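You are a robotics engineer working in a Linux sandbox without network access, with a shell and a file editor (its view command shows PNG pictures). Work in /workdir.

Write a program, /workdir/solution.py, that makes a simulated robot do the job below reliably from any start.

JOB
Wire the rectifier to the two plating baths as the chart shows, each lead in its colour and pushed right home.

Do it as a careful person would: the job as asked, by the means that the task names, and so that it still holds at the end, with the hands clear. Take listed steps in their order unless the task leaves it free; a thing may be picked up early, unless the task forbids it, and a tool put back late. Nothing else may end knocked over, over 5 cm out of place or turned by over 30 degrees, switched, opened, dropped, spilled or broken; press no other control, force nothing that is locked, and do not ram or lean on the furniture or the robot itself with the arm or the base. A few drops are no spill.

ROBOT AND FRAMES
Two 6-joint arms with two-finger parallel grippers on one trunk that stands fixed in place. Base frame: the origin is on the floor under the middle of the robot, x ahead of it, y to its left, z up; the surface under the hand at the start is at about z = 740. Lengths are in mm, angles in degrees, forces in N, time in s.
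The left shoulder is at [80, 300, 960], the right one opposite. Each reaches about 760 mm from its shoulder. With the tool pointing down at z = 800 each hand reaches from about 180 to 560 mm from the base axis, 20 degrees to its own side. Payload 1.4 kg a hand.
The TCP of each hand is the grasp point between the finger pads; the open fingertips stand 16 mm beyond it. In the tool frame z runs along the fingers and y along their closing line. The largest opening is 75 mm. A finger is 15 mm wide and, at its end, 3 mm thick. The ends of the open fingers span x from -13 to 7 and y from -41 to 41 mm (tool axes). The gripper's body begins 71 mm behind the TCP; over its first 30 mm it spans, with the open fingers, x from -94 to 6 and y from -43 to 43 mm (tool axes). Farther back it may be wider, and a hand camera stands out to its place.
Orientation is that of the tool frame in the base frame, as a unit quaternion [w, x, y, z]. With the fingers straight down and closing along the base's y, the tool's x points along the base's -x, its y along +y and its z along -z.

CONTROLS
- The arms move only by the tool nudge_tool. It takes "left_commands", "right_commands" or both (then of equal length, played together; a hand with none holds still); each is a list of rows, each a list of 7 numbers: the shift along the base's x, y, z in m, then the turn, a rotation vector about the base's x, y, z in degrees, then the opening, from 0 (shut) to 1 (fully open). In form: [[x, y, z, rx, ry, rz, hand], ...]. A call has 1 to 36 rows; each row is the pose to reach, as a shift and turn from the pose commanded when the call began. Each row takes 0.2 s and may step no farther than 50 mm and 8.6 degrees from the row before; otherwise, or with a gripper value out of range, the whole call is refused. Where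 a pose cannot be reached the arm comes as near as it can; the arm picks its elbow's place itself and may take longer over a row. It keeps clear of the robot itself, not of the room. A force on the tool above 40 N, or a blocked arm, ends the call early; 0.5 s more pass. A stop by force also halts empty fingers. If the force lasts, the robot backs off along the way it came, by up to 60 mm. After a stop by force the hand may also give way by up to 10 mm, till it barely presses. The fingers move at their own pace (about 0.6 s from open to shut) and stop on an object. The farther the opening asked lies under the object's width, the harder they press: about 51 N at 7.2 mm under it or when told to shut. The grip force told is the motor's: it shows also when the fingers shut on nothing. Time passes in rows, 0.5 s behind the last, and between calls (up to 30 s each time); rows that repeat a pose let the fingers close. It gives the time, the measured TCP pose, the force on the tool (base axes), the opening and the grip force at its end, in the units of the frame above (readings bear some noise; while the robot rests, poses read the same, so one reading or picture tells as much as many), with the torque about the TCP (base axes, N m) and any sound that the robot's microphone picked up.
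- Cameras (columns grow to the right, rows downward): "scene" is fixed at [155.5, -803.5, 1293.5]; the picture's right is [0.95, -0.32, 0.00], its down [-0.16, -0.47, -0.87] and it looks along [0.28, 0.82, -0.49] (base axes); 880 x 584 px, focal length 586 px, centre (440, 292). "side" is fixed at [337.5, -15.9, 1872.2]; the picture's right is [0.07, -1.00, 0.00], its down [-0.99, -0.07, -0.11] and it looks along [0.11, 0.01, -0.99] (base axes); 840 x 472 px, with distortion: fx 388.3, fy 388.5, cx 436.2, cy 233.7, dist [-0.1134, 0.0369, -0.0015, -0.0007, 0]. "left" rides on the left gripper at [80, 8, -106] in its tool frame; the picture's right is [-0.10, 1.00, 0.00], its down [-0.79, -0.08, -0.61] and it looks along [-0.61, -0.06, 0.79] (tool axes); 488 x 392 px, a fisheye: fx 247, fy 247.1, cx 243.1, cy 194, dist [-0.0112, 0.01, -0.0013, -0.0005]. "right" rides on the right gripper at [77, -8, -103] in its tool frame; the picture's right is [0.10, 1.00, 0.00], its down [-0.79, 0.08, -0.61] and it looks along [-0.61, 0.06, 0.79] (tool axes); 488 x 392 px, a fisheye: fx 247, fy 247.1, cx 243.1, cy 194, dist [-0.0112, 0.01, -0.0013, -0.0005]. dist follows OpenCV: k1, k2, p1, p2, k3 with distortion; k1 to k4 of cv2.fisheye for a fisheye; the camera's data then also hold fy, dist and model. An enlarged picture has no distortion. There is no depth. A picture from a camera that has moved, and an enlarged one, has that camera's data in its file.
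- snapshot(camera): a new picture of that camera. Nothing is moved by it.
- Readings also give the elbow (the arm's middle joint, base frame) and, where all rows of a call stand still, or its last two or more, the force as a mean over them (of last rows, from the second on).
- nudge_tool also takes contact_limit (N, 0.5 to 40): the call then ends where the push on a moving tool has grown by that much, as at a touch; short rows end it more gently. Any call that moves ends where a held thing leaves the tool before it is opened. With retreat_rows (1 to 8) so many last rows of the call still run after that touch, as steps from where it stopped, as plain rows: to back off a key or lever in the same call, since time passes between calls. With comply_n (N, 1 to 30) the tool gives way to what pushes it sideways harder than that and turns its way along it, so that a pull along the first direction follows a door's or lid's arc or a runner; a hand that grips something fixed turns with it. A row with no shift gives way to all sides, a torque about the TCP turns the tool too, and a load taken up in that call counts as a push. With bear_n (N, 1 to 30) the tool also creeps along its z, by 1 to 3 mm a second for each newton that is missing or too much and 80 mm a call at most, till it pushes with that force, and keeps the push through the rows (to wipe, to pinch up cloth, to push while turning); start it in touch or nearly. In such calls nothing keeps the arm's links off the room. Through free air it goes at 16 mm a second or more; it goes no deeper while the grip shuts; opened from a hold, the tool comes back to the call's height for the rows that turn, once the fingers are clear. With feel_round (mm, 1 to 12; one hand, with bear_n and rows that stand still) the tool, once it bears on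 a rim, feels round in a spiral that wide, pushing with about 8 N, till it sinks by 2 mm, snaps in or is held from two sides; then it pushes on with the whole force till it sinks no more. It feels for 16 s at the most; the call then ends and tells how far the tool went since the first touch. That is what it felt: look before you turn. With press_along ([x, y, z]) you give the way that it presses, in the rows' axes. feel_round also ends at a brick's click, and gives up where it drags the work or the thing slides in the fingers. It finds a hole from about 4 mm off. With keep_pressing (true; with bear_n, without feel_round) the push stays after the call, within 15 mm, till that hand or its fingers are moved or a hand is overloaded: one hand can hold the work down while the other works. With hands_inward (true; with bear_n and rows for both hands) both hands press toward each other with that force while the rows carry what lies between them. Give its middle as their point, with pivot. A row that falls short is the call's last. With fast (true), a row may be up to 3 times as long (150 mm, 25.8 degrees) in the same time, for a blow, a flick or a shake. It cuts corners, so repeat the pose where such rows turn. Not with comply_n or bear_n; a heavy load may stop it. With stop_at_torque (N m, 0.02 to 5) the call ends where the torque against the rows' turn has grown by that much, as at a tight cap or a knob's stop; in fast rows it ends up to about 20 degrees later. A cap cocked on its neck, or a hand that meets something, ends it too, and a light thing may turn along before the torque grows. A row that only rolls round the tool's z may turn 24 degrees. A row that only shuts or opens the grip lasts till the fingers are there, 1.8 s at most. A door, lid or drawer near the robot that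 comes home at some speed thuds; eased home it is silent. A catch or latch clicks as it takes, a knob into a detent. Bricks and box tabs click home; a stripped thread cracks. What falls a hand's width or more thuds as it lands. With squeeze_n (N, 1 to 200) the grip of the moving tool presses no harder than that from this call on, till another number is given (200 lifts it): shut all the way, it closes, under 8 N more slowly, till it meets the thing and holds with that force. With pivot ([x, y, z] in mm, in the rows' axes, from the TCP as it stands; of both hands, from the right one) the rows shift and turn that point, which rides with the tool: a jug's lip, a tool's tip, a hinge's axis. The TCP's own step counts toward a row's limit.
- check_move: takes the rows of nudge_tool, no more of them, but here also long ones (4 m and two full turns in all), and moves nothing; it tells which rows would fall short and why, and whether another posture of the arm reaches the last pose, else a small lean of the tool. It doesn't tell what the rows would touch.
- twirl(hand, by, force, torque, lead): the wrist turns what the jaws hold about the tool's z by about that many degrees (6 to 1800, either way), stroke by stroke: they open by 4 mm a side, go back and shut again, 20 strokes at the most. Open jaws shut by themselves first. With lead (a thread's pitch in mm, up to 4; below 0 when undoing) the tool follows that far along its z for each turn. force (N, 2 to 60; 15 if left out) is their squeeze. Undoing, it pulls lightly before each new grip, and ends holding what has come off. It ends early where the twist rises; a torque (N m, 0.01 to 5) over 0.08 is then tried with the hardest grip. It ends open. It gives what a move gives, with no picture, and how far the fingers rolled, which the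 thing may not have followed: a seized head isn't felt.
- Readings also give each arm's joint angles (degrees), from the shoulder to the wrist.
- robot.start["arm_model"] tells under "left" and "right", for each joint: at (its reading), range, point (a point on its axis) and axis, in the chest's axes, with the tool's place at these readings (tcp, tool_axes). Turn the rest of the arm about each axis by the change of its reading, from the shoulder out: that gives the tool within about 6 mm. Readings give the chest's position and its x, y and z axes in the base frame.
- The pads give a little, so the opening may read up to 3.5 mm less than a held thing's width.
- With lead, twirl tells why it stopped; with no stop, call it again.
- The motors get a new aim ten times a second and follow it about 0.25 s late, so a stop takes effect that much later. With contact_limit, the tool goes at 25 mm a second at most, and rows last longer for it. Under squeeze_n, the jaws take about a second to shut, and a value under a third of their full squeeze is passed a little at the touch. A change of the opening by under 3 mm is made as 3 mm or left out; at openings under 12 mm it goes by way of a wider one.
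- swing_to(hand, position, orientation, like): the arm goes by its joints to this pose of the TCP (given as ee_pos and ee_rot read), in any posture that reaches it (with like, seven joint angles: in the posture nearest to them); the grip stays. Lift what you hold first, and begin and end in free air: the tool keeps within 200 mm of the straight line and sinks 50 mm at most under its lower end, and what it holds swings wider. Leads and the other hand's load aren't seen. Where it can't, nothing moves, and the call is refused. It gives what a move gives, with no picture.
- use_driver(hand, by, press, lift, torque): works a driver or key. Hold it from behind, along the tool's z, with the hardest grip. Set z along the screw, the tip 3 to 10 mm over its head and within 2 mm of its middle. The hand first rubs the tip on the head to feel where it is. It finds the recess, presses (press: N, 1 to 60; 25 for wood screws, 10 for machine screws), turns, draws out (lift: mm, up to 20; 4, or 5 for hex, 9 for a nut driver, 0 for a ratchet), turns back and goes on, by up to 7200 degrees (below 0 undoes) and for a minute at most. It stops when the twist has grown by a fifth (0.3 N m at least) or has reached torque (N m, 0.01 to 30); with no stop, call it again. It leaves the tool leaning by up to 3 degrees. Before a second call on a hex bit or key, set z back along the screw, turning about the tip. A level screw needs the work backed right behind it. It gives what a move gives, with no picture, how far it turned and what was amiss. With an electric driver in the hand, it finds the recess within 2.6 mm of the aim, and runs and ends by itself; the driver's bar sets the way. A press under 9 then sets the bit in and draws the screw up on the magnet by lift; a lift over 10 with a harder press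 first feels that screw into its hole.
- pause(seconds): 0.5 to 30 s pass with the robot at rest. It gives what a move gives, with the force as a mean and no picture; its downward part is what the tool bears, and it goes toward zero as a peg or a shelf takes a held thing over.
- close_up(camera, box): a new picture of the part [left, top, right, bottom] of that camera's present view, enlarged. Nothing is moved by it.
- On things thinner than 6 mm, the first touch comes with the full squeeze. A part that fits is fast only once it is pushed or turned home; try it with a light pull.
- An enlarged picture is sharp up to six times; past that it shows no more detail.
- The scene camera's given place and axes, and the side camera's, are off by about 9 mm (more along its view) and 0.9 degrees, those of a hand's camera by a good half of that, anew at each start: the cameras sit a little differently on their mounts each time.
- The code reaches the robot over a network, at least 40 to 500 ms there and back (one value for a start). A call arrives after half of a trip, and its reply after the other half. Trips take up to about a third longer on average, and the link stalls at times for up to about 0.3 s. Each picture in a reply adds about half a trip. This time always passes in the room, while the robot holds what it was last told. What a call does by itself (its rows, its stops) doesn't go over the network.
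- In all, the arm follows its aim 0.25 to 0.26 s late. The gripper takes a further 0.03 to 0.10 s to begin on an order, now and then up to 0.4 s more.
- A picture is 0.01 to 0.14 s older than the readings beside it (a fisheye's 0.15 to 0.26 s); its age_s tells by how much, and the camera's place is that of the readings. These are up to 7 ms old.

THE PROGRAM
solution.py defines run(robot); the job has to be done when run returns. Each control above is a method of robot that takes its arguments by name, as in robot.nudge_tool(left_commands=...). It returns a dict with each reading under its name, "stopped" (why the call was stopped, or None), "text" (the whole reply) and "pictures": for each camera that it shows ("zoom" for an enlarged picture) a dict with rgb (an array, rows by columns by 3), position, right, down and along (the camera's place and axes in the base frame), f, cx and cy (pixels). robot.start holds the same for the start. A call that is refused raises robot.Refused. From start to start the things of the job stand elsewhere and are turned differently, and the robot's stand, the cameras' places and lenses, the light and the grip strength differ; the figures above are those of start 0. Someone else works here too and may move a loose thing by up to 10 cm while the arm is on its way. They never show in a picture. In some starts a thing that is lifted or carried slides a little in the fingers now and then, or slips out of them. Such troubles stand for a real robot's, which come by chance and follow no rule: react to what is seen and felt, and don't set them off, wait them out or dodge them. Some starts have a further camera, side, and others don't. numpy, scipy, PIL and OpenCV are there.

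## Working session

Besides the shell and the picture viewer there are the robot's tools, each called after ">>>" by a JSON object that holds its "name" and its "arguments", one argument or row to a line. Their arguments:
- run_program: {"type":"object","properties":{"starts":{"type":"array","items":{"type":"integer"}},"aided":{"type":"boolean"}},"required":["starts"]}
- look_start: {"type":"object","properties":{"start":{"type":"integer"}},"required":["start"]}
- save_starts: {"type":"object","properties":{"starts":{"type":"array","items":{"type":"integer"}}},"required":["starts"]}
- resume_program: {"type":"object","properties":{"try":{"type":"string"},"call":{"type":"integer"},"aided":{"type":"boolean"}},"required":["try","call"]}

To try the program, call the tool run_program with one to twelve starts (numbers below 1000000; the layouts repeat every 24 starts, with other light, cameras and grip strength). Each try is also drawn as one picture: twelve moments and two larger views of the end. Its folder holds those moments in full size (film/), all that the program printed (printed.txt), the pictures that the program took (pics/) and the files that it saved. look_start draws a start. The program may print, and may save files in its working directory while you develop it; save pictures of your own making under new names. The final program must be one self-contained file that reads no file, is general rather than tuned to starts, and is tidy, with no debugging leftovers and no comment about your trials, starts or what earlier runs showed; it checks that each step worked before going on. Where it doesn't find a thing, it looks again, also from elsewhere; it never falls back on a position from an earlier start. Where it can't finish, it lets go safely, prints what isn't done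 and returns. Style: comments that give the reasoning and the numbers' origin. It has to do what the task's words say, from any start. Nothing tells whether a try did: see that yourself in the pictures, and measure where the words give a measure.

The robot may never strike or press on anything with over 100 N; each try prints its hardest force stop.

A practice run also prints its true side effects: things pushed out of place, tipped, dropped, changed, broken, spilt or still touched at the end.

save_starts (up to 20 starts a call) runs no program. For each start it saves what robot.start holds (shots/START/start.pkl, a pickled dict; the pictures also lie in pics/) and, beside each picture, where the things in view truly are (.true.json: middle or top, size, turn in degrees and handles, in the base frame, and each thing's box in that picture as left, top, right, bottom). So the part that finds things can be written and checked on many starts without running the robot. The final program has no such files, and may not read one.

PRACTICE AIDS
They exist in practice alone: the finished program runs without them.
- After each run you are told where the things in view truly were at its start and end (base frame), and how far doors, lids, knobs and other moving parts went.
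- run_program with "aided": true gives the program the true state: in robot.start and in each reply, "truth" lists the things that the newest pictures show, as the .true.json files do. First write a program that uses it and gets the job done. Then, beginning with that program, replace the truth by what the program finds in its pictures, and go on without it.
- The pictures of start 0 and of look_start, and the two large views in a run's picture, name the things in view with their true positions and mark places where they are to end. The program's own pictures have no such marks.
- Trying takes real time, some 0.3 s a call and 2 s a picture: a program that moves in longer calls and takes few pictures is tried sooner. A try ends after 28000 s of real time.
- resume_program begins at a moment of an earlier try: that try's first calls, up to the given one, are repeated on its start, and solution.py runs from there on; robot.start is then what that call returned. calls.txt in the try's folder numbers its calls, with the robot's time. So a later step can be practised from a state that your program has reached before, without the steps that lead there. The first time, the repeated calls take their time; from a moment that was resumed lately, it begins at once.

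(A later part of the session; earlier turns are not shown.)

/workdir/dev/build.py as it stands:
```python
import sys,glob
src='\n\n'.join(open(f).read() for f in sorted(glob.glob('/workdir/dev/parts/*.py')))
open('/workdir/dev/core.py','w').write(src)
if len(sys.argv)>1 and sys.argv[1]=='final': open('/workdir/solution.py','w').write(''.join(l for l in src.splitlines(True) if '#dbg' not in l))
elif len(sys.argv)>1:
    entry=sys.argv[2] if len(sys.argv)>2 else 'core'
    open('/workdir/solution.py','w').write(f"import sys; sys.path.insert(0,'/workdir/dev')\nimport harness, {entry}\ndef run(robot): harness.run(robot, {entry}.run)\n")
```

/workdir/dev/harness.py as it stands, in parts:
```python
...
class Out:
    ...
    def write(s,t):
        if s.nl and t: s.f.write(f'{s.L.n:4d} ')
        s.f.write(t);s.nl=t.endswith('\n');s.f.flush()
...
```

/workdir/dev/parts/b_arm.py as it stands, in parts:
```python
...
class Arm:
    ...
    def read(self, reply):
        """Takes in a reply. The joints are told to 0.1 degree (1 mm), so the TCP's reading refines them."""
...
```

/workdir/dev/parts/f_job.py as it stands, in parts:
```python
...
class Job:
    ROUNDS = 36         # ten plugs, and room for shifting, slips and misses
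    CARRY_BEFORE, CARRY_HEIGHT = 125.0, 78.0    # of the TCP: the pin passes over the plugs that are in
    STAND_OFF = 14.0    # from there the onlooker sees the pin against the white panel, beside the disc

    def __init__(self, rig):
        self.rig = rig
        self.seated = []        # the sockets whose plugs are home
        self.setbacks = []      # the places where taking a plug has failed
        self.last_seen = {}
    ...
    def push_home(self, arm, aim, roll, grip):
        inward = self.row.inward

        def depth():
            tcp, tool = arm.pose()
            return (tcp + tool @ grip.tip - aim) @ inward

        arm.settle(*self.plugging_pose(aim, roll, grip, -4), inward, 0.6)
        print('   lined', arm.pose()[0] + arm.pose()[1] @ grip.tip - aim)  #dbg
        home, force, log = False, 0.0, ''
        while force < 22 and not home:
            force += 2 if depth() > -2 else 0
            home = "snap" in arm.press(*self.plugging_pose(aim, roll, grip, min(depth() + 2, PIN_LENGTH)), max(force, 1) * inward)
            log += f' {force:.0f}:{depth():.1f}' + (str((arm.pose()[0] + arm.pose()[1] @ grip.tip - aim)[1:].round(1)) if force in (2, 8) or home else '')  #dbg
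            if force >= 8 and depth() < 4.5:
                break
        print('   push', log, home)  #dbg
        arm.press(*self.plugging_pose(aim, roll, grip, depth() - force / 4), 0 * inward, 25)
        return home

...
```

```bash
cd /workdir && cat dev/parts/c_survey.py
```

```text
# ---------------------------------------------------------------------------------------------------
# The survey: finds the row of sockets and calibrates both arms on it
# ---------------------------------------------------------------------------------------------------
def whitened(rgb, size):
    """Each channel as a share of the pale ground within size pixels, which undoes light and colour cast."""
    size, rgb = int(size) | 1, rgb.astype(np.float32)
    dull = cv2.GaussianBlur(rgb.min(-1), (0, 0), 1 + size / 40) + 1
    ground = cv2.morphologyEx(dull, cv2.MORPH_CLOSE, np.ones((size, size), np.uint8))
    pale = (dull / ground) ** 8 * dull ** 2
    window = (2 * size + 1,) * 2
    cast = cv2.blur((rgb + 1) * pale[..., None], window) / cv2.blur(dull * pale, window)[..., None]
    return rgb / (ground[..., None] * cast)


def colour_name(shares):
    red, green, blue = shares
    return "black" if red < 1.4 * blue + 0.1 else "red" if green - blue < 0.35 * (red - blue) else "yellow"


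class Row:
    """Where the panels stand."""

    def __init__(self, x, y, heading):
        self.numbers = np.array([x, y, heading])
        self.middle = np.array([x, y, BENCH + SOCKET_HEIGHT])
        self.heading, self.inward, self.left = heading, level(heading), level(heading + 90)

    def socket(self, name):
        return self.middle + self.left * SOCKETS[name][1]

    def place(self, before, left, height):
        """The point so far before the panels, left of their middle and above the bench."""
        before, left, height = (np.asarray(v, float)[..., None] for v in (before, left, height))
        return self.middle - self.inward * before + self.left * left + UP * (height - SOCKET_HEIGHT)

    def before(self, points):
        return (self.middle - points) @ self.inward

    def leftward(self, points):
        return (points - self.middle) @ self.left


def find_discs(view):
    """The colour and pixel of each clean ellipse on a pale ground."""
    zoom = 3    # for outlines finer than a pixel
    image = cv2.resize(whitened(view.rgb, 41), None, fx=zoom, fy=zoom, interpolation=cv2.INTER_CUBIC)
    # Red, yellow and black all lack blue. Opening the mask rids it of lettering.
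    mask = cv2.morphologyEx(np.uint8(image[..., 2] < 0.6), cv2.MORPH_OPEN, round_kernel(3 * zoom))
    discs = []
    for outline in cv2.findContours(mask, cv2.RETR_LIST, cv2.CHAIN_APPROX_NONE)[0]:
        if not 40 < len(outline) < 500 or cv2.contourArea(outline, True) > 0:
            continue
        middle, axes, angle = cv2.fitEllipse(outline)
        spokes = outline[:, 0] - middle
        radii = np.linalg.norm(2 * spokes @ turn([0, 0, np.radians(angle)])[:2, :2] / np.maximum(axes, 1), axis=1)
        if axes[0] > 0.35 * axes[1] and radii.std() < 0.04:
            x, y = np.round(middle + 0.65 * spokes).astype(int).T
            discs.append((colour_name(np.median(image[y, x], 0)), (np.array(middle) + 0.5) / zoom - 0.5))
    return discs


def name_discs(view, discs, row):
    """Tells the sockets by their colours and spacing, though the camera's pose is still rough.

    Laid on the panels' plane and written as complex numbers, two discs taken for two sockets fix a
    shift, turn and scale. The guess that brings the most other discs onto sockets wins.
    """
    spots = []
    for colour, pixel in discs:
        point = view.meet(pixel, row.middle, row.inward)
        spots.append((colour, complex(row.leftward(point), point[2]), pixel))
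    best = {}
    for (colour_a, a, _), (colour_b, b, _) in itertools.combinations(spots, 2):
        for (kind_a, at_a), (kind_b, at_b) in itertools.permutations(SOCKETS.values(), 2):
            scale = (at_a - at_b) / (a - b)
            if (kind_a, kind_b) == (colour_a, colour_b) and 0.6 < abs(scale) < 1.6 and abs(np.angle(scale)) < 0.2:
                named = {name: pixel for colour, spot, pixel in spots for name, (kind, at) in SOCKETS.items()
                         if kind == colour and abs(at_a + (spot - a) * scale - at) < 7}
                best = max(best, named, key=len)
    return best if len(best) >= 4 else {}


def find_lumps(view, arm, row):
    """The colour and pixel of each thing on the bench that is as thick as a plug, not as a cord."""
    zoom = 2
    image = cv2.resize(whitened(view.rgb, 61), None, fx=zoom, fy=zoom, interpolation=cv2.INTER_CUBIC)
    points = view.meet(np.indices(view.rgb.shape[1::-1]).T, PLUG_Z * UP, UP)
    mm_per_pixel = np.linalg.norm(points - view.place, axis=-1) / view.focal[0] / zoom
    usable = arm.sees(view, points) & (row.before(points) > 3) & (mm_per_pixel < 1.2)
    usable &= ndimage.minimum_filter(view.rgb.max(-1), 31, mode="constant") > 8     # not cut by the picture's rim
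    mm_per_pixel, usable = (cv2.resize(np.float32(m), None, fx=zoom, fy=zoom) for m in (mm_per_pixel, usable))
    depth = cv2.distanceTransform(np.uint8(image[..., 2] < 0.6), cv2.DIST_L2, 0) * mm_per_pixel
    labels = ndimage.label(depth > 4.6)[0]      # two cords side by side are 4 mm deep, a plug 6 to 8
    lumps = []
    for label, box in enumerate(ndimage.find_objects(labels), 1):
        core = labels[box] == label
        if usable[box][core].min() > 0.5 and 25 < np.sum(mm_per_pixel[box][core] ** 2) < 220:
            middle = np.add(ndimage.center_of_mass(core), [box[0].start, box[1].start])[::-1]
            lumps.append((colour_name(np.median(image[box][core], 0)), (middle + 0.5) / zoom - 0.5))
    return lumps


def find_fingertips(arm, views):
    """The rays to the tips of the open fingers, which alone stay dark from picture to picture."""
    zoom, half = 6, 36
    steady = np.percentile([view.rgb.max(-1) for view in views], 75, axis=0).astype(np.float32)
    mounted = View(arm.lens, *arm.mount)
    rays = []
    for tip in Arm.FINGERTIPS:
        x, y = np.round(mounted.project(tip)).astype(int) - half
        patch = cv2.resize(steady[y:y + 2 * half, x:x + 2 * half], None, fx=zoom, fy=zoom,
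                           interpolation=cv2.INTER_CUBIC)
        labels = ndimage.label(patch < np.mean(np.percentile(patch, [2, 60])))[0]
        rows, columns = np.nonzero(labels == 1 + np.bincount(labels.ravel())[1:].argmax())
        apex = np.array([columns[rows < rows.min() + 2 * zoom].mean(), rows.min()])
        rays.append(mounted.bearing((apex + 0.5) / zoom - 0.5 + [x, y]))
    return np.array(rays)


class Survey:
    """Pictures from many postures, and the arms' errors and the row's place that explain them all.

    The sockets give scale and direction, but lie on one line; the plugs, all at one height, fix the
    turn about that line. The fingertips tie each camera to its hand.
    """

    # Poses (x, y toward the arm's own side, z, heading, tilt, roll) from which to seek the row. They
    # are well above the units, wherever these stand.
    SEEKING = ((300, 130, 950, 0, 18, 0), (300, 20, 980, 0, 15, 0), (260, 250, 960, -15, 22, 0))
    # Poses like those of picking and plugging, with x counted from the panels.
    WORKING = ((-160, 330, 850, -45, 30, 0), (-140, 280, 825, 0, 37, 18), (-150, 280, 835, 62, 35, 0),
               (-160, 110, 850, 35, 32, 0), (-150, 60, 870, 0, 35, 0), (-140, -10, 825, 0, 37, -20),
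               (-170, 0, 835, -72, 35, 0), (-200, 230, 1030, 0, 10, 0))
    NOISE = 0.4 / 247   # of a ray: 0.4 pixels

    Shot = namedtuple("Shot", "arm posture view discs marks")

    def __init__(self, rig):
        self.rig, self.shots, self.fingertips = rig, [], {}
        self.row = Row(550.0, 0.0, 0.0)     # a first guess for the fit: ahead, at the edge of reach
        self.plugs = np.zeros((0, 2))

    def run(self):
        for arm in self.rig.arms:
            arm.swing(*arm.parking())
        for arm in self.rig.arms:
            if not any(self.shoot(arm, *pose) for pose in self.SEEKING):
                raise Trouble(f"the {arm.hand} camera does not find the sockets")
            self.fit(10)
            for x, *pose in self.WORKING:
                self.shoot(arm, self.row.middle[0] + x, *pose)
            self.fingertips[arm] = find_fingertips(arm, [shot.view for shot in self.shots if shot.arm is arm])
            arm.travel(*arm.parking())
        self.solve()
        return self.row

    def shoot(self, arm, x, y, z, heading, tilt, roll):
        tcp, tool = np.array([x, y * arm.side, z], float), attitude(heading * arm.side, tilt, roll * arm.side)
        if arm.chain.margin(tcp, tool) < 2:
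            return False
        arm.travel(tcp, tool, 75)
        self.rig.rest()
        view = arm.snapshot()
        discs = find_discs(view)
        self.shots.append(self.Shot(arm, arm.posture, view, discs, name_discs(view, discs, self.row)))
        return bool(self.shots[-1].marks)

    def solve(self):
        self.fit(10)
        for gate in (10, 3):
            self.mark_sockets(gate)
            self.fit(gate)
        self.mark_plugs()
        self.fit(8)
        misses = self.fit(2)
        if np.median(misses) > 2.5:
            raise Trouble("the pictures of the sockets do not agree with each other")

    def mark_sockets(self, gate):
        for shot in self.shots:
            shot.marks.clear()
            shot.marks.update({name: pixel for colour, pixel in shot.discs for name in SOCKETS
                               if SOCKETS[name][0] == colour
                               and distance(shot.view.project(self.row.socket(name)), pixel) < gate})

    def mark_plugs(self):
        """Groups the lumps of all pictures by place; steep views, which place them best, come first."""
        lumps = [(shot, colour, pixel, shot.view.meet(pixel, PLUG_Z * UP, UP))
                 for shot in self.shots for colour, pixel in find_lumps(shot.view, shot.arm, self.row)]
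        lumps.sort(key=lambda lump: unit(lump[3] - lump[0].view.place)[2])
        plugs = []
        while lumps:
            _, kind, _, place = lumps[0]
            same = [colour == kind and np.linalg.norm(np.cross(place - point, unit(point - shot.view.place))) < 12
                    for shot, colour, _, point in lumps]
            if sum(same) >= 3:
                for shot, _, pixel, _ in itertools.compress(lumps, same):
                    shot.marks[len(plugs)] = pixel
                plugs.append(place[:2])
            lumps = [lump for lump, taken in zip(lumps, same) if not taken]
        self.plugs = np.reshape(plugs, (-1, 2))

    def fit(self, tolerance):
        """Least squares in which misses beyond tolerance (in units of noise) count less and less."""
        left, right = self.rig.arms
        shots = [shot for shot in self.shots if shot.marks]
        rays = [shot.view.bearing(list(shot.marks.values())) for shot in shots]
        cameras = {}

        def adopt(numbers):
            left.errors, right.errors, row, plugs = np.split(numbers, np.cumsum([len(Arm.SPREAD)] * 2 + [3]))
            self.row, self.plugs = Row(*row), plugs.reshape(-1, 2)

        def misses():
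            for index, (shot, seen) in enumerate(zip(shots, rays)):
                key = index, shot.arm.errors.tobytes()
                if key not in cameras:
                    cameras[key] = shot.arm.camera(shot.posture)
                place, axes = cameras[key]
                points = [self.row.socket(m) if m in SOCKETS else [*self.plugs[m], PLUG_Z] for m in shot.marks]
                # The middle of a plug's outline is only good to about 1 mm.
                noise = [[self.NOISE if m in SOCKETS else self.NOISE + 1 / distance(point, place)]
                         for m, point in zip(shot.marks, points)]
                yield (unit(points - place) @ axes - seen) / noise
            for arm, seen in self.fingertips.items():
                place, axes = arm.camera_mount()
                yield (unit(Arm.FINGERTIPS - place) @ axes - seen) / self.NOISE

        def residuals(numbers):
            adopt(numbers)
            miss = np.vstack(list(misses()))
            size = np.sum(miss ** 2, 1, keepdims=True) / tolerance ** 2 + 1e-12
            return np.r_[(miss * np.sqrt(np.log1p(size) / size)).ravel(), left.errors, right.errors,
                         self.row.heading / 5]

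        start = np.r_[left.errors, right.errors, self.row.numbers, self.plugs.ravel()]
        adopt(least_squares(residuals, start, x_scale="jac", ftol=1e-4, max_nfev=25).x)
        for shot in self.shots:
            shot.view.place, shot.view.axes = shot.arm.camera(shot.posture)
        return np.linalg.norm(np.vstack(list(misses())), axis=1)
```

```bash
cd /workdir && cat dev/parts/d_sight.py dev/parts/e_room.py dev/harness.py dev/probes.py; cat solution.py
```

```text
# ---------------------------------------------------------------------------------------------------
# Finding plugs and following cords
# ---------------------------------------------------------------------------------------------------
# The middle of a plug's body, the way its pin points, and how well the picture bears that out (0 to 1).
Plug = namedtuple("Plug", "colour middle axis score")

BRASS = len(COLOURS)


def tints(view, point):
    """How red, black, yellow and brassy each pixel is, from 0 to 1, for things about as far off as point.

    As shares of the ground's red, green and blue, red is (1.06, 0.39, 0.38), black (0.38, 0.37, 0.39),
    yellow (1.08, 1.03, 0.33) and brass about (0.94, 0.81, 0.48). Shadows stay above 0.6.
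    """
    red, green, blue = cv2.split(whitened(view.rgb, 40 * view.focal[0] / distance(point, view.place)))
    return cv2.merge([ramp(red - green - np.abs(green - blue), 0.12, 0.48), ramp(np.maximum(red, green), 0.70, 0.45),
                      ramp(green - blue, 0.15, 0.5), ramp((green - blue) / (green + blue + 0.1), 0.03, 0.13)])


def plug_stencils(colour, axis, plane, ray, step, rear):
    """What a plug's plastic and its pin cover of a plane when seen along a ray, as matched filters.

    The plug lies in the plane, and only its part ahead of rear is drawn. Each stencil is positive
    inside the outline and negative just outside, and a perfect match sums to 1.
    """
    normal = np.cross(*plane)
    frame = np.array([axis, np.cross(normal, axis), normal])
    half = int(42 / step)
    circle = np.array([level(a)[:2] for a in range(0, 360, 30)]) + 1e-6
    square = 4 * np.sign(circle) + 2 * circle      # the body's edges are rounded by 2 mm

    def outline(*sections):
        points = np.vstack([np.c_[np.full(len(ring), along), ring] for along, ring in sections]) @ frame
        flat = (points - np.outer(points @ normal / (ray @ normal), ray)) @ plane.T / step + half
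        fine = np.zeros((4 * half + 2,) * 2, np.uint8)
        cv2.fillConvexPoly(fine, cv2.convexHull(np.int32(np.round((2 * flat + 0.5) * 16))), 1, shift=4)
        return cv2.resize(np.float32(fine), None, fx=0.5, fy=0.5, interpolation=cv2.INTER_AREA)

    plastic = outline((max(rear, 1 - BODY_HALF), square), (BODY_HALF - 1.5, square), (BODY_HALF, 0.75 * square))
    if rear < -BODY_HALF:
        plastic = np.maximum(plastic, outline((-BODY_HALF, 4.5 * circle), (-TAIL, 3 * circle)))
    pin = outline((BODY_HALF, PIN_RADIUS * circle), (TIP - 1.5, PIN_RADIUS * circle), (TIP - 0.2, 0.9 * circle))
    # A yellow plug's own cord looks like a pin, but goes on where a pin ends.
    beyond = outline((TIP + 2, 3 * circle), (TIP + 9, 4 * circle)) * (colour == "yellow")
    stencils = []
    for cover, bare, blur in ((plastic, 0, 3.0), (pin * (1 - plastic), beyond * (1 - pin), 2.0)):
        stencil = cover - 0.7 * cv2.GaussianBlur(cover, (0, 0), blur / step) * (1 - plastic * (1 - cover)) - 0.5 * bare
        stencil *= (np.indices(cover.shape).T - half) @ plane @ axis * step > rear + 2
        stencils.append(stencil / np.sum(stencil * cover))
    return stencils


def match_plug(view, tint, colour, origin, plane, reach, angles, step, rear=-TAIL):
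    """The best place within reach of origin, and the best of the angles, for a plug that lies in a plane."""
    spare = int(reach / step)
    half = int(42 / step) + spare
    sheet = view.sample(origin + (np.indices((2 * half + 1,) * 2).T - half) * step @ plane, tint)
    layers = [np.ascontiguousarray(sheet[..., k]) for k in (COLOURS.index(colour), BRASS)]
    found = []
    for angle in angles:
        axis = level(angle)[:2] @ plane
        plastic, pin = (cv2.matchTemplate(layer, stencil, cv2.TM_CCORR) for layer, stencil
                        in zip(layers, plug_stencils(colour, axis, plane, origin - view.place, step, rear)))
        _, score, _, spot = cv2.minMaxLoc(0.65 * plastic + 0.35 * pin)
        found.append(Plug(colour, origin + (np.array(spot) - spare) * step @ plane, axis, score))
    return max(found, key=lambda plug: plug.score)


def find_lying_plug(view, tint, colour, near, reach, headings):
    flat = np.eye(3)[:2]
    rough = match_plug(view, tint, colour, near, flat, reach, headings, 1.0)
    if rough.score < 0.35:
        return rough
    return match_plug(view, tint, colour, rough.middle, flat, 2, heading_of(rough.axis) + np.arange(-6, 7, 1.5), 0.5)


def find_disc(view, tint, colour, row, near):
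    """Where on the panel a socket's disc shows, and how clearly."""
    step, spare, half = 0.2, 25, 80
    plane = np.array([row.left, UP])
    sheet = view.sample(near + (np.indices((2 * (half + spare) + 1,) * 2).T - half - spare) * step @ plane,
                        tint[..., COLOURS.index(colour)])
    out = np.hypot(*(np.indices((2 * half + 1,) * 2) - half)) * step - DISC_RADIUS
    stencil = np.float32(-out * np.exp(-out ** 2 / 2))
    _, score, _, spot = cv2.minMaxLoc(cv2.matchTemplate(sheet, stencil / stencil[stencil > 0].sum(), cv2.TM_CCORR))
    return near + (np.array(spot) - spare) * step @ plane, score


class BenchMap:
    """What lies before the panels, from pictures taken high above it."""

    DEPTH, BEHIND, HALF_WIDTH = 300, 60, 700    # the bench's front edge is 300 mm before the panels

    def __init__(self, row, views):
        self.row, self.views = row, views
        self.tints = [tints(view, view.meet(np.array(view.rgb.shape[1::-1]) / 2, PLUG_Z * UP, UP)) for view in views]
        self.points = row.place(*np.mgrid[-self.BEHIND:self.DEPTH, -self.HALF_WIDTH:self.HALF_WIDTH], 2)
        self.sheet = np.max([view.sample(self.points, tint) for view, tint in zip(views, self.tints)], 0)

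    def read(self, layer, points):
        return ndimage.map_coordinates(layer, [self.row.before(points) + self.BEHIND,
                                               self.row.leftward(points) + self.HALF_WIDTH], order=1, mode="nearest")

    def plugs(self, colour, count):
        """The best plugs of a colour that lie on the bench, count at the most."""
        bulk = cv2.GaussianBlur(self.sheet[..., COLOURS.index(colour)], (0, 0), 5)
        bulk *= self.row.before(self.points) > np.where(np.abs(self.row.leftward(self.points)) < 415, 3, -40)
        found = []
        for _ in range(count + 8):
            _, peak, _, (x, y) = cv2.minMaxLoc(bulk)
            if peak < 0.5:      # a single cord reaches 0.4, a plug 0.8
                break
            cv2.circle(bulk, (x, y), 14, 0, -1)
            near = np.r_[self.points[y, x, :2], PLUG_Z]
            for view, tint in zip(self.views, self.tints):
                if view.shows([near + 40 * level(heading) for heading in range(0, 360, 90)]):
                    found.append(find_lying_plug(view, tint, colour, near, 14, range(0, 360, 10)))
        plugs = []
        for plug in sorted(found, key=lambda plug: -plug.score):
            known = any(abs((plug.middle - other.middle) @ other.axis) < 30
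                        and abs(np.cross(plug.middle - other.middle, other.axis)[2]) < 10 for other in plugs)
            if plug.score > 0.58 and not known and unit_clearance(self.row, plug.middle + TIP * plug.axis) > -6:
                plugs.append(plug)
        return plugs[:count]

    def cord_costs(self, plug, ends):
        """For each of the other ends, how badly the best cord from this plug to it fits the pictures.

        A beam search walks from the plug's tail in steps of 5 mm. It pays for leaving the colour and
        for bending, which keeps it straight on at crossings, and at last for a wrong length.
        """
        stride, beam = 5.0, 1200
        own = cv2.GaussianBlur(self.sheet[..., COLOURS.index(plug.colour)], (0, 0), 1)
        hidden = self.sheet[..., :BRASS].max(-1)
        stray = ramp(own, 0.8, 0.2) * (1.5 - 1.2 * hidden)     # it may run on under another cord
        bends = np.radians([0, -5, 5, -11, 11, -20, 20])
        spots, ways, costs = np.array([plug.middle - TAIL * plug.axis]), np.radians([heading_of(-plug.axis)]), np.zeros(1)
        goals = [self._goal(end) for end in ends]
        best = np.full(len(ends), 40.0)
        for walked in np.arange(stride, CORD_LENGTH + 60, stride):
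            ways = (ways[:, None] + bends).ravel()
            steps = np.c_[np.cos(ways), np.sin(ways), 0 * ways]
            spots = np.repeat(spots, len(bends), 0) + stride * steps
            costs = (costs[:, None] + (bends / 0.35) ** 2).ravel() + self.read(stray, spots)
            order = np.argsort(costs)
            cells = np.round(np.c_[spots[order, :2] / 2, ways[order] / 0.15]) @ [1e7, 1e3, 1]
            keep = order[np.sort(np.unique(cells, return_index=True)[1])[:beam]]
            spots, ways, costs, steps = spots[keep], ways[keep], costs[keep], steps[keep]
            for k, (end, (goal, slack)) in enumerate(zip(ends, goals)):
                misfit = np.sum((spots - goal)[:, :2] ** 2, 1) / 36 + 8 * (1 - steps @ end.axis)
                best[k] = min(best[k], np.min(costs + misfit) + ((walked - CORD_LENGTH) / slack) ** 2)
        return best

    def _goal(self, plug):
        """Where a plug's tail shows on the map, and how far the cord's length may seem off up to there."""
        tail = plug.middle - TAIL * plug.axis
        if tail[2] < PLUG_Z + 10:
            return tail, 8.0
        view = min(self.views, key=lambda view: distance(view.place, tail))
        return view.place + (tail - view.place) * (view.place[2] - BENCH) / (view.place[2] - tail[2]), 30.0
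# ---------------------------------------------------------------------------------------------------
# Room to move
# ---------------------------------------------------------------------------------------------------
def box_clearance(row, points, low, high):
    """How far points lie outside a box given as (before the panels, to the left, above the bench)."""
    local = np.stack([row.before(points), row.leftward(points), points[..., 2] - BENCH], -1)
    outside = np.maximum(low - local, local - high)
    return np.linalg.norm(np.maximum(outside, 0), axis=-1) + np.minimum(outside.max(-1), 0)


def unit_clearance(row, points):
    return np.min([box_clearance(row, points, (-200, right, -99), (0, left, UNIT_HEIGHT)) for right, left in UNITS], 0)


def hand_points(tcp, tool, opening):
    """Points along the hand's edges: fingers that flare to 37 mm thick, body, wrist and camera."""
    inner = opening / 2
    edges = np.array([[(7, inner + 3.5, 16), (0, inner + 37, -60)], [(-6, inner + 3.5, 16), (-60, inner + 37, -66)],
                      [(-6, inner, 16), (-85, inner, -66)], [(0, inner + 37, -60), (-60, inner + 37, -66)],
                      [(6, 50, -72), (-94, 45, -72)], [(-44, 50, -90), (-44, 45, -200)],
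                      [(-94, 20, -101), (-85, 20, -200)], [(0, 20, -110), (92, 22, -100)]])
    half = np.linspace(edges[:, 0], edges[:, 1], 9).reshape(-1, 3)
    return tcp + np.vstack([half, half * [1, -1, 1]]) @ tool.T


class Room:
    """What a hand must keep clear of: the units, the plugs in them, the robot's stand and the other arm."""

    STAND_FRONT, STAND_TOP = 150.0, 885.0   # of the slab that carries the arms
    LINK_RADIUS = 45.0

    def __init__(self, rig, row, seated):
        self.rig, self.row, self.seated = rig, row, seated

    def clearance(self, tcp, tool, opening):
        points = hand_points(tcp, tool, opening)
        gaps = [unit_clearance(self.row, points), np.max(points[:, ::2] - [self.STAND_FRONT, self.STAND_TOP], 1)]
        for name in self.seated:
            middle = np.array([20, SOCKETS[name][1], SOCKET_HEIGHT])
            gaps.append(box_clearance(self.row, points, middle - [22, 8, 8], middle + [22, 8, 8]))
        return np.min(gaps)

    def _balls(self, arm, q, opening):
        joints = arm.chain.forward(q)[2]
        hand = hand_points(*arm.pose((q, 0)), opening)
        links = np.linspace(joints[:4], joints[1:5], 7).reshape(-1, 3)
        return np.vstack([hand, links]), np.r_[np.zeros(len(hand)), np.full(len(links), self.LINK_RADIUS)]

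    def gap_between_arms(self, arm, q, opening):
        other = self.rig.other(arm)
        (mine, my_radii), (its, its_radii) = self._balls(arm, q, opening), self._balls(other, other.posture.q, other.width)
        return np.min(cdist(mine, its) - my_radii[:, None] - its_radii)

    def _free(self, arm, q, opening):
        pose = arm.pose((q, 0))
        return min(self.clearance(*pose, opening), self.gap_between_arms(arm, q, opening) - 15,
                   hand_points(*pose, opening)[:, 2].min() - BENCH - 25)

    def move(self, arm, tcp, tool, opening):
        """Takes an empty hand to a pose: directly if that is clear, else over the top."""
        start, end = arm.pose(), (tcp, tool)
        width = max(opening, arm.width)
        rise, sink = ((self.row.place(max(self.row.before(p), 120), self.row.leftward(p), max(p[2] - BENCH, 170)), axes)
                      for p, axes in (start, end))
        wanted = min(20, self._free(arm, arm.posture.q, width), self._free(arm, arm.joints_for(*end), width)) - 2
        ways = (lambda: arm.arc(start, end),
                lambda: arm.line(start, rise) + arm.arc(rise, sink) + arm.line(sink, end),
                lambda: arm.line(start, rise) + arm.line(rise, sink) + arm.line(sink, end))
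        for way in ways:
            path = way()
            if all(self._free(arm, q, width) > wanted for q in path):
                arm.follow(path, opening)
                if distance(arm.pose()[0], tcp) > 15:
                    raise Trouble(f"the {arm.hand} hand fell short of its pose")
                return
        raise Trouble(f"the {arm.hand} hand has no clear way")
"""logs every call to log.pkl (a stream of pickles) and all prints to out.txt"""
import pickle,sys,traceback,time,shutil,numpy as np
np.set_printoptions(precision=2,suppress=True,linewidth=200)
class Logged:
    def __init__(s,r):
        s._r=r;s.start=r.start;s.Refused=r.Refused;s.n=0;s.f=open('log.pkl','wb');pickle.dump(('start',{},dict(r.start)),s.f);s.truth=None
    def __getattr__(s,name):
        def f(**k):
            s.n+=1
            try: r=getattr(s._r,name)(**k)
            except s._r.Refused as e:
                pickle.dump((name,k,str(e)),s.f);print('REFUSED',name,e);raise
            pickle.dump((name,k,dict(r)),s.f);s.f.flush();s.truth=r.get('truth') or s.truth
            if name not in('snapshot','close_up','check_move'):
                x=[l for l in r['text'].split('\n') if not l.startswith(('left_','right_','left joints','right joints','chest','t:','stops so far'))]
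                if x: print('   >',*x)
            return r
        return f
class Out:
    def __init__(s,f,L): s.f=f;s.L=L;s.nl=True
    def write(s,t):
        if s.nl and t: s.f.write(f'{s.L.n:4d} ')
        s.f.write(t);s.nl=t.endswith('\n');s.f.flush()
    def flush(s): pass
def run(robot,fn):
    L=Logged(robot);so=sys.stdout;sys.stdout=Out(open('out.txt','w'),L);t=time.time();shutil.copy('/workdir/dev/core.py','core_used.txt')
    try:
        import probes;probes.install(L)
        fn(L)
    except Exception: print(traceback.format_exc());print('CRASH',file=so)
    print('wall',round(time.time()-t),'cpu',round(time.process_time()));sys.stdout=so;L.f.close()
def load(run):
    with open(run+'/log.pkl','rb') as f:
        while True:
            try: yield pickle.load(f)
            except EOFError: return
class Replay:
    class Refused(Exception): pass
    def __init__(s,run): s.it=load(run);s.start=next(s.it)[2];s.n=0;s.truth=None
    def __getattr__(s,name):
        def f(**k):
            n,kk,r=next(s.it);s.n+=1;assert n==name,(s.n,n,name)
            if isinstance(r,str): raise s.Refused(r)
            s.truth=r.get('truth') or s.truth
            return r
        return f
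import core,cv2,numpy as np,pickle,os
def install(L):
    os.makedirs('d',exist_ok=True)
    def DBG(tag,view,plug,pt=None):
        im=view.rgb[...,::-1].copy();dot=lambda P,c:cv2.circle(im,tuple(np.clip(view.project(P),-999,999).round().astype(int)),2,c,-1)
        if plug is not None:
            for t in(-15,15,33): dot(plug.middle+t*plug.axis,(0,255,0))
        if pt is not None: dot(pt,(255,255,0))
        cv2.imwrite(f'd/{L.n:04d}_{tag}.jpg',im[::-1,::-1])
    core.DBG=DBG
    init=core.BenchMap.__init__
    def f(s,row,views):
        init(s,row,views);b,l=np.mgrid[-60:320,620:-620:-1];P=row.place(b,l,4);best=np.full(b.shape,1e9);mos=np.zeros((*b.shape,3))
        for v in views:
            d=np.where(v.sample(P,np.ones(v.rgb.shape[:2]))>0.99,np.linalg.norm(P-v.place,axis=-1),1e9);m=d<best;best[m]=d[m];mos[m]=v.sample(P)[m]
        cv2.imwrite(f'd/{L.n:04d}_map.jpg',mos[...,::-1]);pickle.dump((row.numbers,views),open(f'd/{L.n:04d}_map.pkl','wb'))
    core.BenchMap.__init__=f
import sys; sys.path.insert(0,'/workdir/dev')
import harness, core
def run(robot): harness.run(robot, core.run)
```

```bash
cd /workdir && python3 - <<'E'
import re
p='dev/parts/f_job.py';s=open(p).read()
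s=s.replace("ROUNDS = 36 ","ROUNDS = 4  ")
s=s.replace("""        while force < 22 and not home:
            force += 2 if depth() > -2 else 0
""","""        while force < 22 and not home:
            force += 2 if depth() > -2 else 0.5
""")
open(p,'w').write(s)
E
python3 dev/build.py dev; df -h /workdir | tail -1
```

```text
/dev/vda        252G  3.1G   79G   4% /
```

>>> {"name": "run_program", "arguments": {
  "starts": [17,4],
  "aided": true
}}

```text
start 17: the program ran to its end; ended at 259 s after 167 calls; force stops 0; side effects: none; picture: runs/012_start17/film.png
truly, at the start (base frame, mm): red lead middle [449.0, 17.0, 742.0]; red plug middle [451.0, 269.0, 746.0], turned 97.0 degrees; red plug middle [447.0, -235.0, 746.0], turned 68.0 degrees; black lead middle [322.0, -73.0, 742.0]; black plug middle [319.0, 179.0, 746.0], turned 84.0 degrees; black plug middle [324.0, -325.0, 746.0], turned 72.0 degrees; yellow lead middle [495.0, -257.0, 742.0]; yellow plug middle [512.0, -6.0, 746.0], turned 79.0 degrees; yellow plug middle [478.0, -509.0, 746.0], turned 91.0 degrees; black lead middle [286.0, -248.0, 742.0]; black plug middle [275.0, 3.0, 746.0], turned 86.0 degrees; black plug middle [297.0, -500.0, 746.0], turned 74.0 degrees; red lead middle [371.0, -202.0, 742.0]; red plug middle [371.0, 50.0, 746.0], turned 98.0 degrees; red plug middle [372.0, -454.0, 746.0], turned 69.0 degrees
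truly, at the end (base frame, mm): red lead middle [449.0, 17.0, 742.0]; red plug middle [451.0, 269.0, 746.0], turned 95.0 degrees; red plug middle [446.0, -234.0, 747.0], turned 88.0 degrees; black lead middle [322.0, -73.0, 742.0]; black plug middle [319.0, 179.0, 746.0], turned 84.0 degrees; black plug middle [324.0, -325.0, 746.0], turned 72.0 degrees; yellow lead middle [428.0, -267.0, 752.0]; yellow plug middle [368.0, -193.0, 748.0], turned -1.0 degrees; yellow plug middle [529.0, -337.0, 785.0], turned 167.0 degrees; black lead middle [286.0, -248.0, 742.0]; black plug middle [275.0, 3.0, 746.0], turned 86.0 degrees; black plug middle [297.0, -500.0, 746.0], turned 74.0 degrees; red lead middle [369.0, -202.0, 742.0]; red plug middle [371.0, 50.0, 746.0], turned 105.0 degrees; red plug middle [372.0, -454.0, 746.0], turned 76.0 degrees
[ WARN:0@64.875] global loadsave.cpp:1063 imwrite_ Unsupported depth image for selected encoder is fallbacked to CV_8U.

start 4: the program ran to its end; ended at 257 s after 199 calls; force stops 0; side effects: none; picture: runs/012_start4/film.png
truly, at the start (base frame, mm): red lead middle [424.0, 74.0, 742.0]; red plug middle [459.0, 324.0, 746.0], turned 75.0 degrees; red plug middle [401.0, -177.0, 746.0], turned 74.0 degrees; black lead middle [296.0, 202.0, 742.0]; black plug middle [287.0, 453.0, 746.0], turned 86.0 degrees; black plug middle [305.0, -50.0, 746.0], turned 74.0 degrees; yellow lead middle [451.0, -43.0, 742.0]; yellow plug middle [462.0, 209.0, 746.0], turned 82.0 degrees; yellow plug middle [444.0, -295.0, 746.0], turned 94.0 degrees; black lead middle [240.0, -81.0, 742.0]; black plug middle [248.0, 171.0, 746.0], turned 82.0 degrees; black plug middle [231.0, -333.0, 746.0], turned 70.0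 degrees; red lead middle [363.0, -38.0, 742.0]; red plug middle [345.0, 213.0, 746.0], turned 102.0 degrees; red plug middle [381.0, -290.0, 746.0], turned 73.0 degrees
truly, at the end (base frame, mm): red lead middle [398.0, 194.0, 756.0]; red plug middle [482.0, 373.0, 746.0], turned -8.0 degrees; red plug middle [479.0, 162.0, 785.0], turned 173.0 degrees; black lead middle [296.0, 202.0, 742.0]; black plug middle [287.0, 453.0, 746.0], turned 82.0 degrees; black plug middle [305.0, -50.0, 746.0], turned -148.0 degrees; yellow lead middle [363.0, -25.0, 745.0]; yellow plug middle [463.0, 191.0, 746.0], turned 153.0 degrees; yellow plug middle [358.0, -216.0, 746.0], turned 144.0 degrees; black lead middle [240.0, -81.0, 742.0]; black plug middle [248.0, 171.0, 746.0], turned 82.0 degrees; black plug middle [231.0, -333.0, 746.0], turned 70.0 degrees; red lead middle [363.0, -38.0, 742.0]; red plug middle [345.0, 213.0, 746.0], turned 56.0 degrees; red plug middle [381.0, -290.0, 746.0], turned 90.0 degrees
[ WARN:0@65.450] global loadsave.cpp:1063 imwrite_ Unsupported depth image for selected encoder is fallbacked to CV_8U.
```

```bash
cd /workdir && cat runs/012_start17/out.txt | cut -c1-300; ls runs/012_start17/d
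```

```text
  65    pairs {(0, 1): 40, (0, 2): 1, (0, 3): 40, (1, 2): 40, (1, 3): 1, (2, 3): 40}
  65 red [(array([368.,  49.]), 92, 0.88), (array([447., 272.]), 90, 0.86), (array([ 372., -448.]), -92, 0.86), (array([ 447., -228.]), -90, 0.85)]
  65    pairs {(0, 1): 2, (0, 2): 40, (0, 3): 40, (1, 2): 40, (1, 3): 40, (2, 3): 1}
  65 black [(array([272.,   2.]), 93, 0.93), (array([ 296., -494.]), -87, 0.93), (array([315., 180.]), 92, 0.93), (array([ 322., -318.]), -89, 0.92)]
  65 yellow [(array([511.,  -5.]), 87, 0.83), (array([ 479., -502.]), -94, 0.79)]
  65    plan [ 479. -502.] gold probe right (37.0, 0, 0) True 3.2
  65    plan [511.  -5.] temp right (37.0, -7, -16) True 4.7
  65    plan [447. 272.] degreasing anode left (37.0, 0, 0) True 4.7
  65    plan [ 447. -228.] A+ right (37.0, 0, 0) True 5.2
  65    plan [ 372. -448.] gold anode right (37.0, 0, 0) True 6.8
  65    plan [368.  49.] B+ right (37.0, 0, 0) True 6.9
  65    plan [ 322. -318.] A- right (37.0, 0, 0) True 8.2
  65    plan [ 296. -494.] gold work right (37.0, 0, 0) True 8.6
  65    plan [272.   2.] B- right (37.0, 0, 0) True 8.7
  65    plan [315. 180.] degreasing work right (37.0, 0, 0) True 10.8
  70    hover [-1.  0.  0.] 0.0 0.87
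  72    down [-0.9   0.03  0.98] (37.0, 0, 0)
  73    shut [-0.27  0.34  0.67] 11.0
  77    onlooker 380 55
  79    held [ 2.79  0.   -1.88] 38.0 0.82 disc [-0.02  3.6   0.2 ] 0.74
  84    lined [-3.81 -0.1   0.08]
  93    > heard: snap
  93    push  0:1.5 2:4.3 4:7.9 6:12.7 8:15.8 10:17.5 12:19.2 14:21.1 16:23.3[0.3 2.2] True
  97 The yellow plug is home in gold probe.
 104    pairs {(0, 1): 40, (0, 2): 2, (0, 3): 40, (1, 2): 40, (1, 3): 2, (2, 3): 40}
 104 red [(array([368.,  50.]), 92, 0.89), (array([448., 272.]), 90, 0.87), (array([ 372., -447.]), -92, 0.86), (array([ 447., -228.]), -90, 0.83)]
 104    pairs {(0, 1): 40, (0, 2): 2, (0, 3): 40, (1, 2): 40, (1, 3): 2, (2, 3): 40}
 104 black [(array([272.,   2.]), 93, 0.94), (array([316., 180.]), 92, 0.93), (array([ 296., -494.]), -87, 0.92), (array([ 322., -317.]), -89, 0.92)]
 104 yellow [(array([511.,   4.]), 90, 0.83)]
 104    plan [511.   4.] temp right (37.0, -7, -16) True 3.0
 104    plan [448. 272.] degreasing anode left (37.0, 0, 0) True 4.7
 104    plan [ 447. -228.] A+ right (37.0, 0, 0) True 5.2
 104    plan [ 372. -447.] gold anode right (37.0, 0, 0) True 6.8
 104    plan [368.  50.] B+ right (37.0, 0, 0) True 6.9
 104    plan [ 322. -317.] A- right (37.0, 0, 0) True 8.2
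 104    plan [ 296. -494.] gold work right (37.0, 0, 0) True 8.6
 104    plan [272.   2.] B- right (37.0, 0, 0) True 8.7
 104    plan [316. 180.] degreasing work right (37.0, 0, 0) True 10.8
 109    hover [-2.5 -0.5  0. ] 1.5 0.81
 112    down [0.52 0.93 1.27] (37.0, -7, -16)
 113    shut [ 2.55 -3.02  4.54] 11.2
 117    onlooker 380 55
 119    held [ 1.52 -0.   -4.8 ] 41.0 0.74 disc [-0.01  1.2   0.8 ] 0.84
 123    held [ -0.84  -0.   -11.25] 54.0 0.72 disc [-0.01  1.2   0.6 ] 0.86
 125    lay down [ 398.67 -209.25  746.  ] 90.36763923517096
 136    pairs {(0, 1): 40, (0, 2): 3, (0, 3): 40, (1, 2): 40, (1, 3): 1, (2, 3): 40}
 136 red [(array([369.,  49.]), 92, 0.88), (array([448., 273.]), 90, 0.87), (array([ 372., -447.]), -92, 0.86), (array([ 447., -229.]), -90, 0.82)]
 136    pairs {(0, 1): 40, (0, 2): 40, (0, 3): 1, (1, 2): 2, (1, 3): 40, (2, 3): 40}
 136 black [(array([316., 180.]), 92, 0.94), (array([272.,   2.]), 93, 0.93), (array([ 296., -494.]), -87, 0.92), (array([ 322., -318.]), -90, 0.92)]
 136 yellow [(array([ 372., -194.]), 88, 0.87)]
 136    plan [ 372. -194.] temp right (37.0, 0, 0) True 1.5
 136    plan [448. 273.] degreasing anode left (37.0, 0, 0) True 4.7
 136    plan [ 447. -229.] A+ right (37.0, 0, 0) True 5.1
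 136    plan [ 372. -447.] gold anode right (37.0, 0, 0) True 6.8
 136    plan [369.  49.] B+ right (37.0, 0, 0) True 6.9
 136    plan [ 322. -318.] A- right (37.0, 0, 0) True 8.2
 136    plan [ 296. -494.] gold work right (37.0, 0, 0) True 8.6
 136    plan [272.   2.] B- right (37.0, 0, 0) True 8.7
 136    plan [316. 180.] degreasing work right (37.0, 0, 0) True 10.8
 141    hover [-1.  7.  0.] 0.0 0.83
 143    down [0.08 0.86 1.89] (37.0, 0, 0)
 144    shut [0.39 0.05 1.98] 15.6
 144 Starting this step over: the right hand does not hold a plug squarely (15.6 mm).
 154    pairs {(0, 1): 40, (0, 2): 3, (0, 3): 40, (1, 2): 40, (1, 3): 2, (2, 3): 40}
 154 red [(array([368.,  49.]), 92, 0.89), (array([447., 272.]), 90, 0.88), (array([ 372., -447.]), -92, 0.86), (array([ 446., -229.]), -90, 0.83)]
 154    pairs {(0, 1): 40, (0, 2): 40, (0, 3): 2, (1, 2): 1, (1, 3): 40, (2, 3): 40}
 154 black [(array([272.,   2.]), 93, 0.94), (array([315., 180.]), 92, 0.93), (array([ 323., -318.]), -90, 0.93), (array([ 296., -494.]), -87, 0.93)]
 154 yellow [(array([ 371., -193.]), 88, 0.88)]
 154    plan [ 371. -193.] temp right (37.0, 0, 0) True 3.5
 154    plan [447. 272.] degreasing anode left (37.0, 0, 0) True 4.7
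 154    plan [ 446. -229.] A+ right (37.0, 0, 0) True 5.2
 154    plan [ 372. -447.] gold anode right (37.0, 0, 0) True 6.8
 154    plan [368.  49.] B+ right (37.0, 0, 0) True 6.9
 154    plan [ 323. -318.] A- right (37.0, 0, 0) True 8.2
 154    plan [ 296. -494.] gold work right (37.0, 0, 0) True 8.6
 154    plan [272.   2.] B- right (37.0, 0, 0) True 8.7
 154    plan [315. 180.] degreasing work right (37.0, 0, 0) True 10.8
 159    hover [-1.5  7.   0. ] 0.0 0.83
 161    down [ 0.09  2.26 -0.92] (37.0, 0, 0)
 162    shut [ 0.07  2.24 -1.28] 15.6
 162 Starting this step over: the right hand does not hold a plug squarely (15.6 mm).
 167 Not done: no plug in degreasing anode, degreasing work, A+, A-, B+, B-, temp, gold work, gold anode.
 167 wall 279 cpu 37
0065_map.jpg
0065_map.pkl
0070_hover.jpg
0079_held.jpg
0080_own.jpg
0097_home.jpg
0104_map.jpg
0104_map.pkl
0109_hover.jpg
0119_held.jpg
0120_own.jpg
0123_held.jpg
0124_own.jpg
0136_map.jpg
0136_map.pkl
0141_hover.jpg
0154_map.jpg
0154_map.pkl
0159_hover.jpg
```

```bash
cd /workdir && grep -v "plan \|pairs" runs/012_start4/out.txt | cut -c1-300; ls runs/012_start4/d
```

```text
  65 red [(array([343., 207.]), 96, 0.86), (array([ 377., -288.]), -87, 0.84), (array([456., 320.]), 76, 0.83), (array([ 399., -174.]), -98, 0.83)]
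  65 black [(array([ 227., -331.]), -92, 0.92), (array([244., 166.]), 88, 0.91), (array([301., -46.]), -89, 0.89), (array([283., 450.]), 92, 0.89)]
  65 yellow [(array([460., 203.]), 87, 0.78), (array([ 441., -293.]), -93, 0.77)]
  70    hover [-2.  1.  0.] 1.5 0.87
  75    down [ 0.52 -1.33  0.63] (37.0, 0, 0)
  76    shut [ 1.01 -1.22  0.8 ] 10.9
  80    onlooker 380 55
  82    held [-0.21  0.   -1.18] 38.0 0.94 disc [-0.   2.4  0. ] 0.87
  88    lined [-3.34 -0.95  0.34]
  97    > heard: snap
  97    push  0:-1.2 2:3.2 4:5.0 6:8.2 8:12.0 10:13.8 12:15.5 14:18.2 16:20.1[4.6 3. ] True
 101 The red plug is home in A+.
 108 red [(array([343., 206.]), 96, 0.85), (array([ 377., -287.]), -87, 0.82), (array([479., 368.]), 78, 0.78)]
 108 black [(array([244., 165.]), 88, 0.92), (array([ 227., -331.]), -92, 0.91), (array([301., -46.]), -89, 0.89), (array([284., 449.]), 92, 0.88)]
 108 yellow [(array([459., 203.]), 87, 0.79), (array([ 441., -293.]), -93, 0.77)]
 113    hover [-1.5 -4.   0. ] 1.5 0.84
 115    down [-0.72  2.17  1.86] (37.0, 0, 8)
 116    shut [-0.21  2.48  1.73] 10.9
 120    onlooker 380 55
 122    held [-0.21 -0.   -0.18] 38.0 0.71 disc [-0.   0.6  0.4] 0.81
 128    lined [-6.65 -0.44 -2.06]
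 133    push  0:-1.7 2:0.9 4:1.5 6:2.3 8:2.7 False
 137    held [ 0.   0.  -0.8] 37.0 0.89 disc [-0.   0.8  0.6] 0.84
 143    lined [-4.04  0.64  0.69]
 148    push  0:-0.9 2:1.1 4:1.9 6:2.3 8:2.8 False
 152    held [-0.1 -0.  -0.7] 37.0 0.88 disc [-0.   0.4  0.4] 0.84
 158    lined [-3.48  0.38  0.8 ]
 170    push  0:0.5 2:3.7 4:7.0 6:8.4 8:11.7 10:15.0 12:16.3 14:17.5 16:18.0 18:18.9 20:19.6 22:20.4 False
 171    > heard: snap
 172    > heard: pop
 174    held [ 0.82 -0.   -3.6 ] 41.0 0.68 disc [-0.   1.6  1. ] 0.81
 178    lined [-3.7  -0.2   0.36]
 183    push  0:1.4 2:2.2 4:2.6 6:3.1 8:3.8 False
 186    lay down [ 316.81 -189.96  746.  ] -60.03474010947276
 187    > right hand out of reach, approached as far as the arm can: row 11 (row 11: the arm would meet the other arm; short by 7.0 mm and 8.0 degrees)
 188    > right hand out of reach, approached as far as the arm can: row 4 (row 4: the arm would meet the other arm; short by 8.0 mm and 2.0 degrees)
 192 Starting this step over: the right hand fell short of its pose.
 196    > right hand out of reach, approached as far as the arm can: row 1 (row 1: joint 4 at its end (1 is at the shoulder); short by 5.0 mm and 2.0 degrees)
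 196 Starting this step over: the right hand fell short of its pose.
 199    > right hand out of reach, approached as far as the arm can: row 1 (row 1: joint 4 at its end (1 is at the shoulder); short by 27.0 mm and 7.0 degrees)
 199 Stopped: the right hand fell short of its pose.
 199 Not done: no plug in degreasing anode, degreasing work, A-, B+, B-, temp, gold probe, gold work, gold anode.
 199 wall 314 cpu 24
0065_map.jpg
0065_map.pkl
0070_hover.jpg
0082_held.jpg
0083_own.jpg
0101_home.jpg
0108_map.jpg
0108_map.pkl
0113_hover.jpg
0122_held.jpg
0123_own.jpg
0137_held.jpg
0138_own.jpg
0152_held.jpg
0153_own.jpg
0174_held.jpg
0175_own.jpg
```

View /workdir/runs/012_start17/film.png

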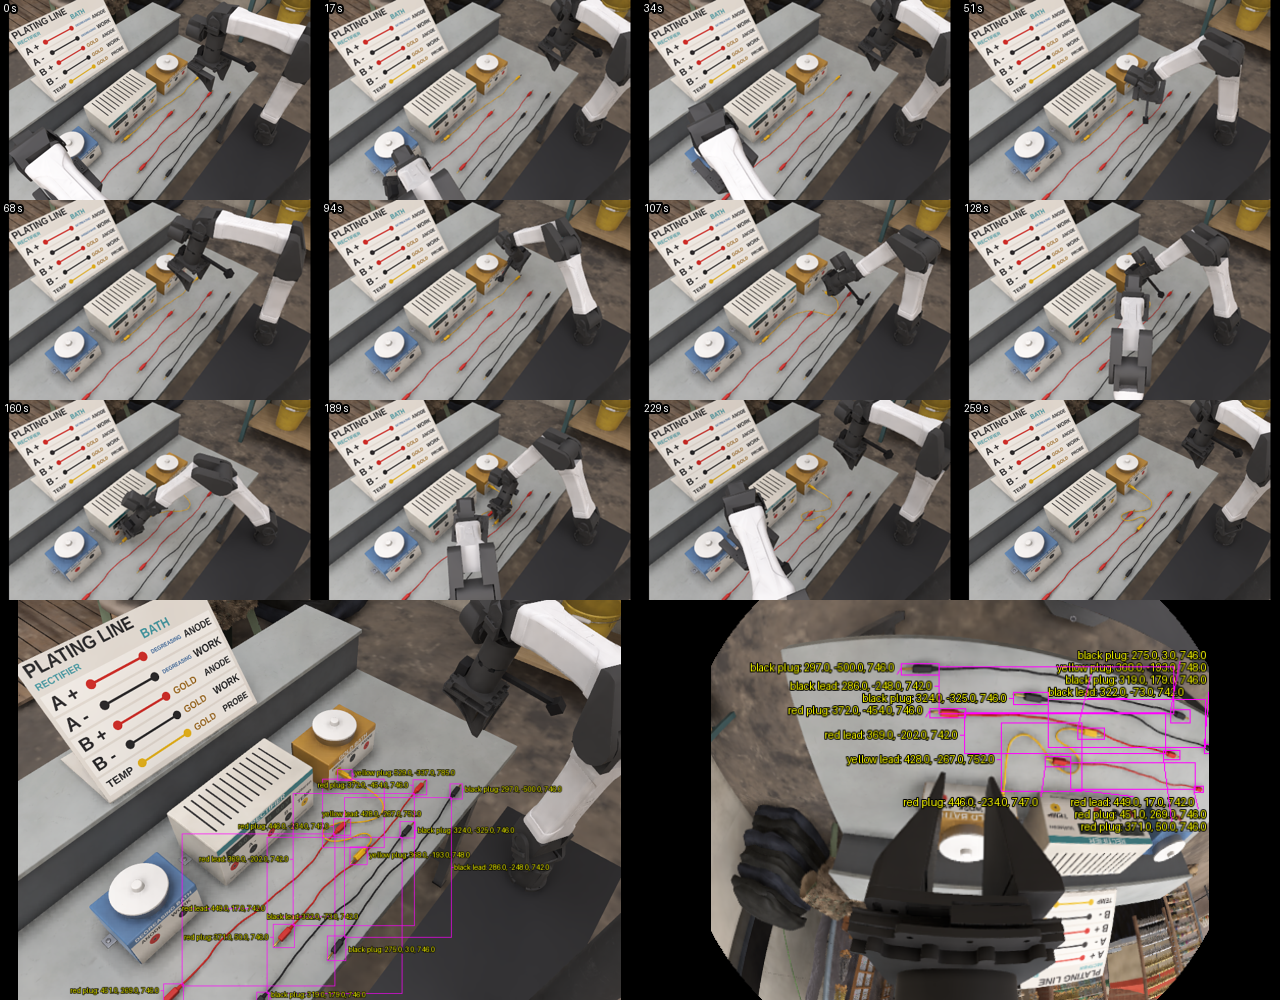

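```bash
cd /workdir && cat dev/sheet.py; python3 dev/sheet.py v/a.png 4 400 $(ls runs/012_start17/d/*.jpg | grep -v map); python3 dev/sheet.py v/b.png 4 400 $(ls runs/012_start4/d/*.jpg | grep -v map)
```

```text
import sys,cv2,numpy as np
def sheet(ims,cols,out,w=None,labels=None):
    ims=[cv2.imread(i) if isinstance(i,str) else i for i in ims]
    if w: ims=[cv2.resize(i,(w,int(i.shape[0]*w/i.shape[1])),interpolation=cv2.INTER_AREA if w<i.shape[1] else cv2.INTER_CUBIC) for i in ims]
    H=max(i.shape[0] for i in ims);W=max(i.shape[1] for i in ims)
    rows=(len(ims)+cols-1)//cols
    S=np.zeros((rows*H,cols*W,3),np.uint8)
    for k,i in enumerate(ims):
        i=i.copy()
        if labels: 
            cv2.putText(i,str(labels[k]),(4,16),0,0.55,(0,0,0),3);cv2.putText(i,str(labels[k]),(4,16),0,0.55,(0,255,255),1)
        S[k//cols*H:k//cols*H+i.shape[0],k%cols*W:k%cols*W+i.shape[1]]=i
    cv2.imwrite(out,S)
if __name__=='__main__':
    out=sys.argv[1];cols=int(sys.argv[2]);w=int(sys.argv[3])
    sheet(sys.argv[4:],cols,out,w or None,['/'.join(a.split('/')[-3:]) for a in sys.argv[4:]])
```

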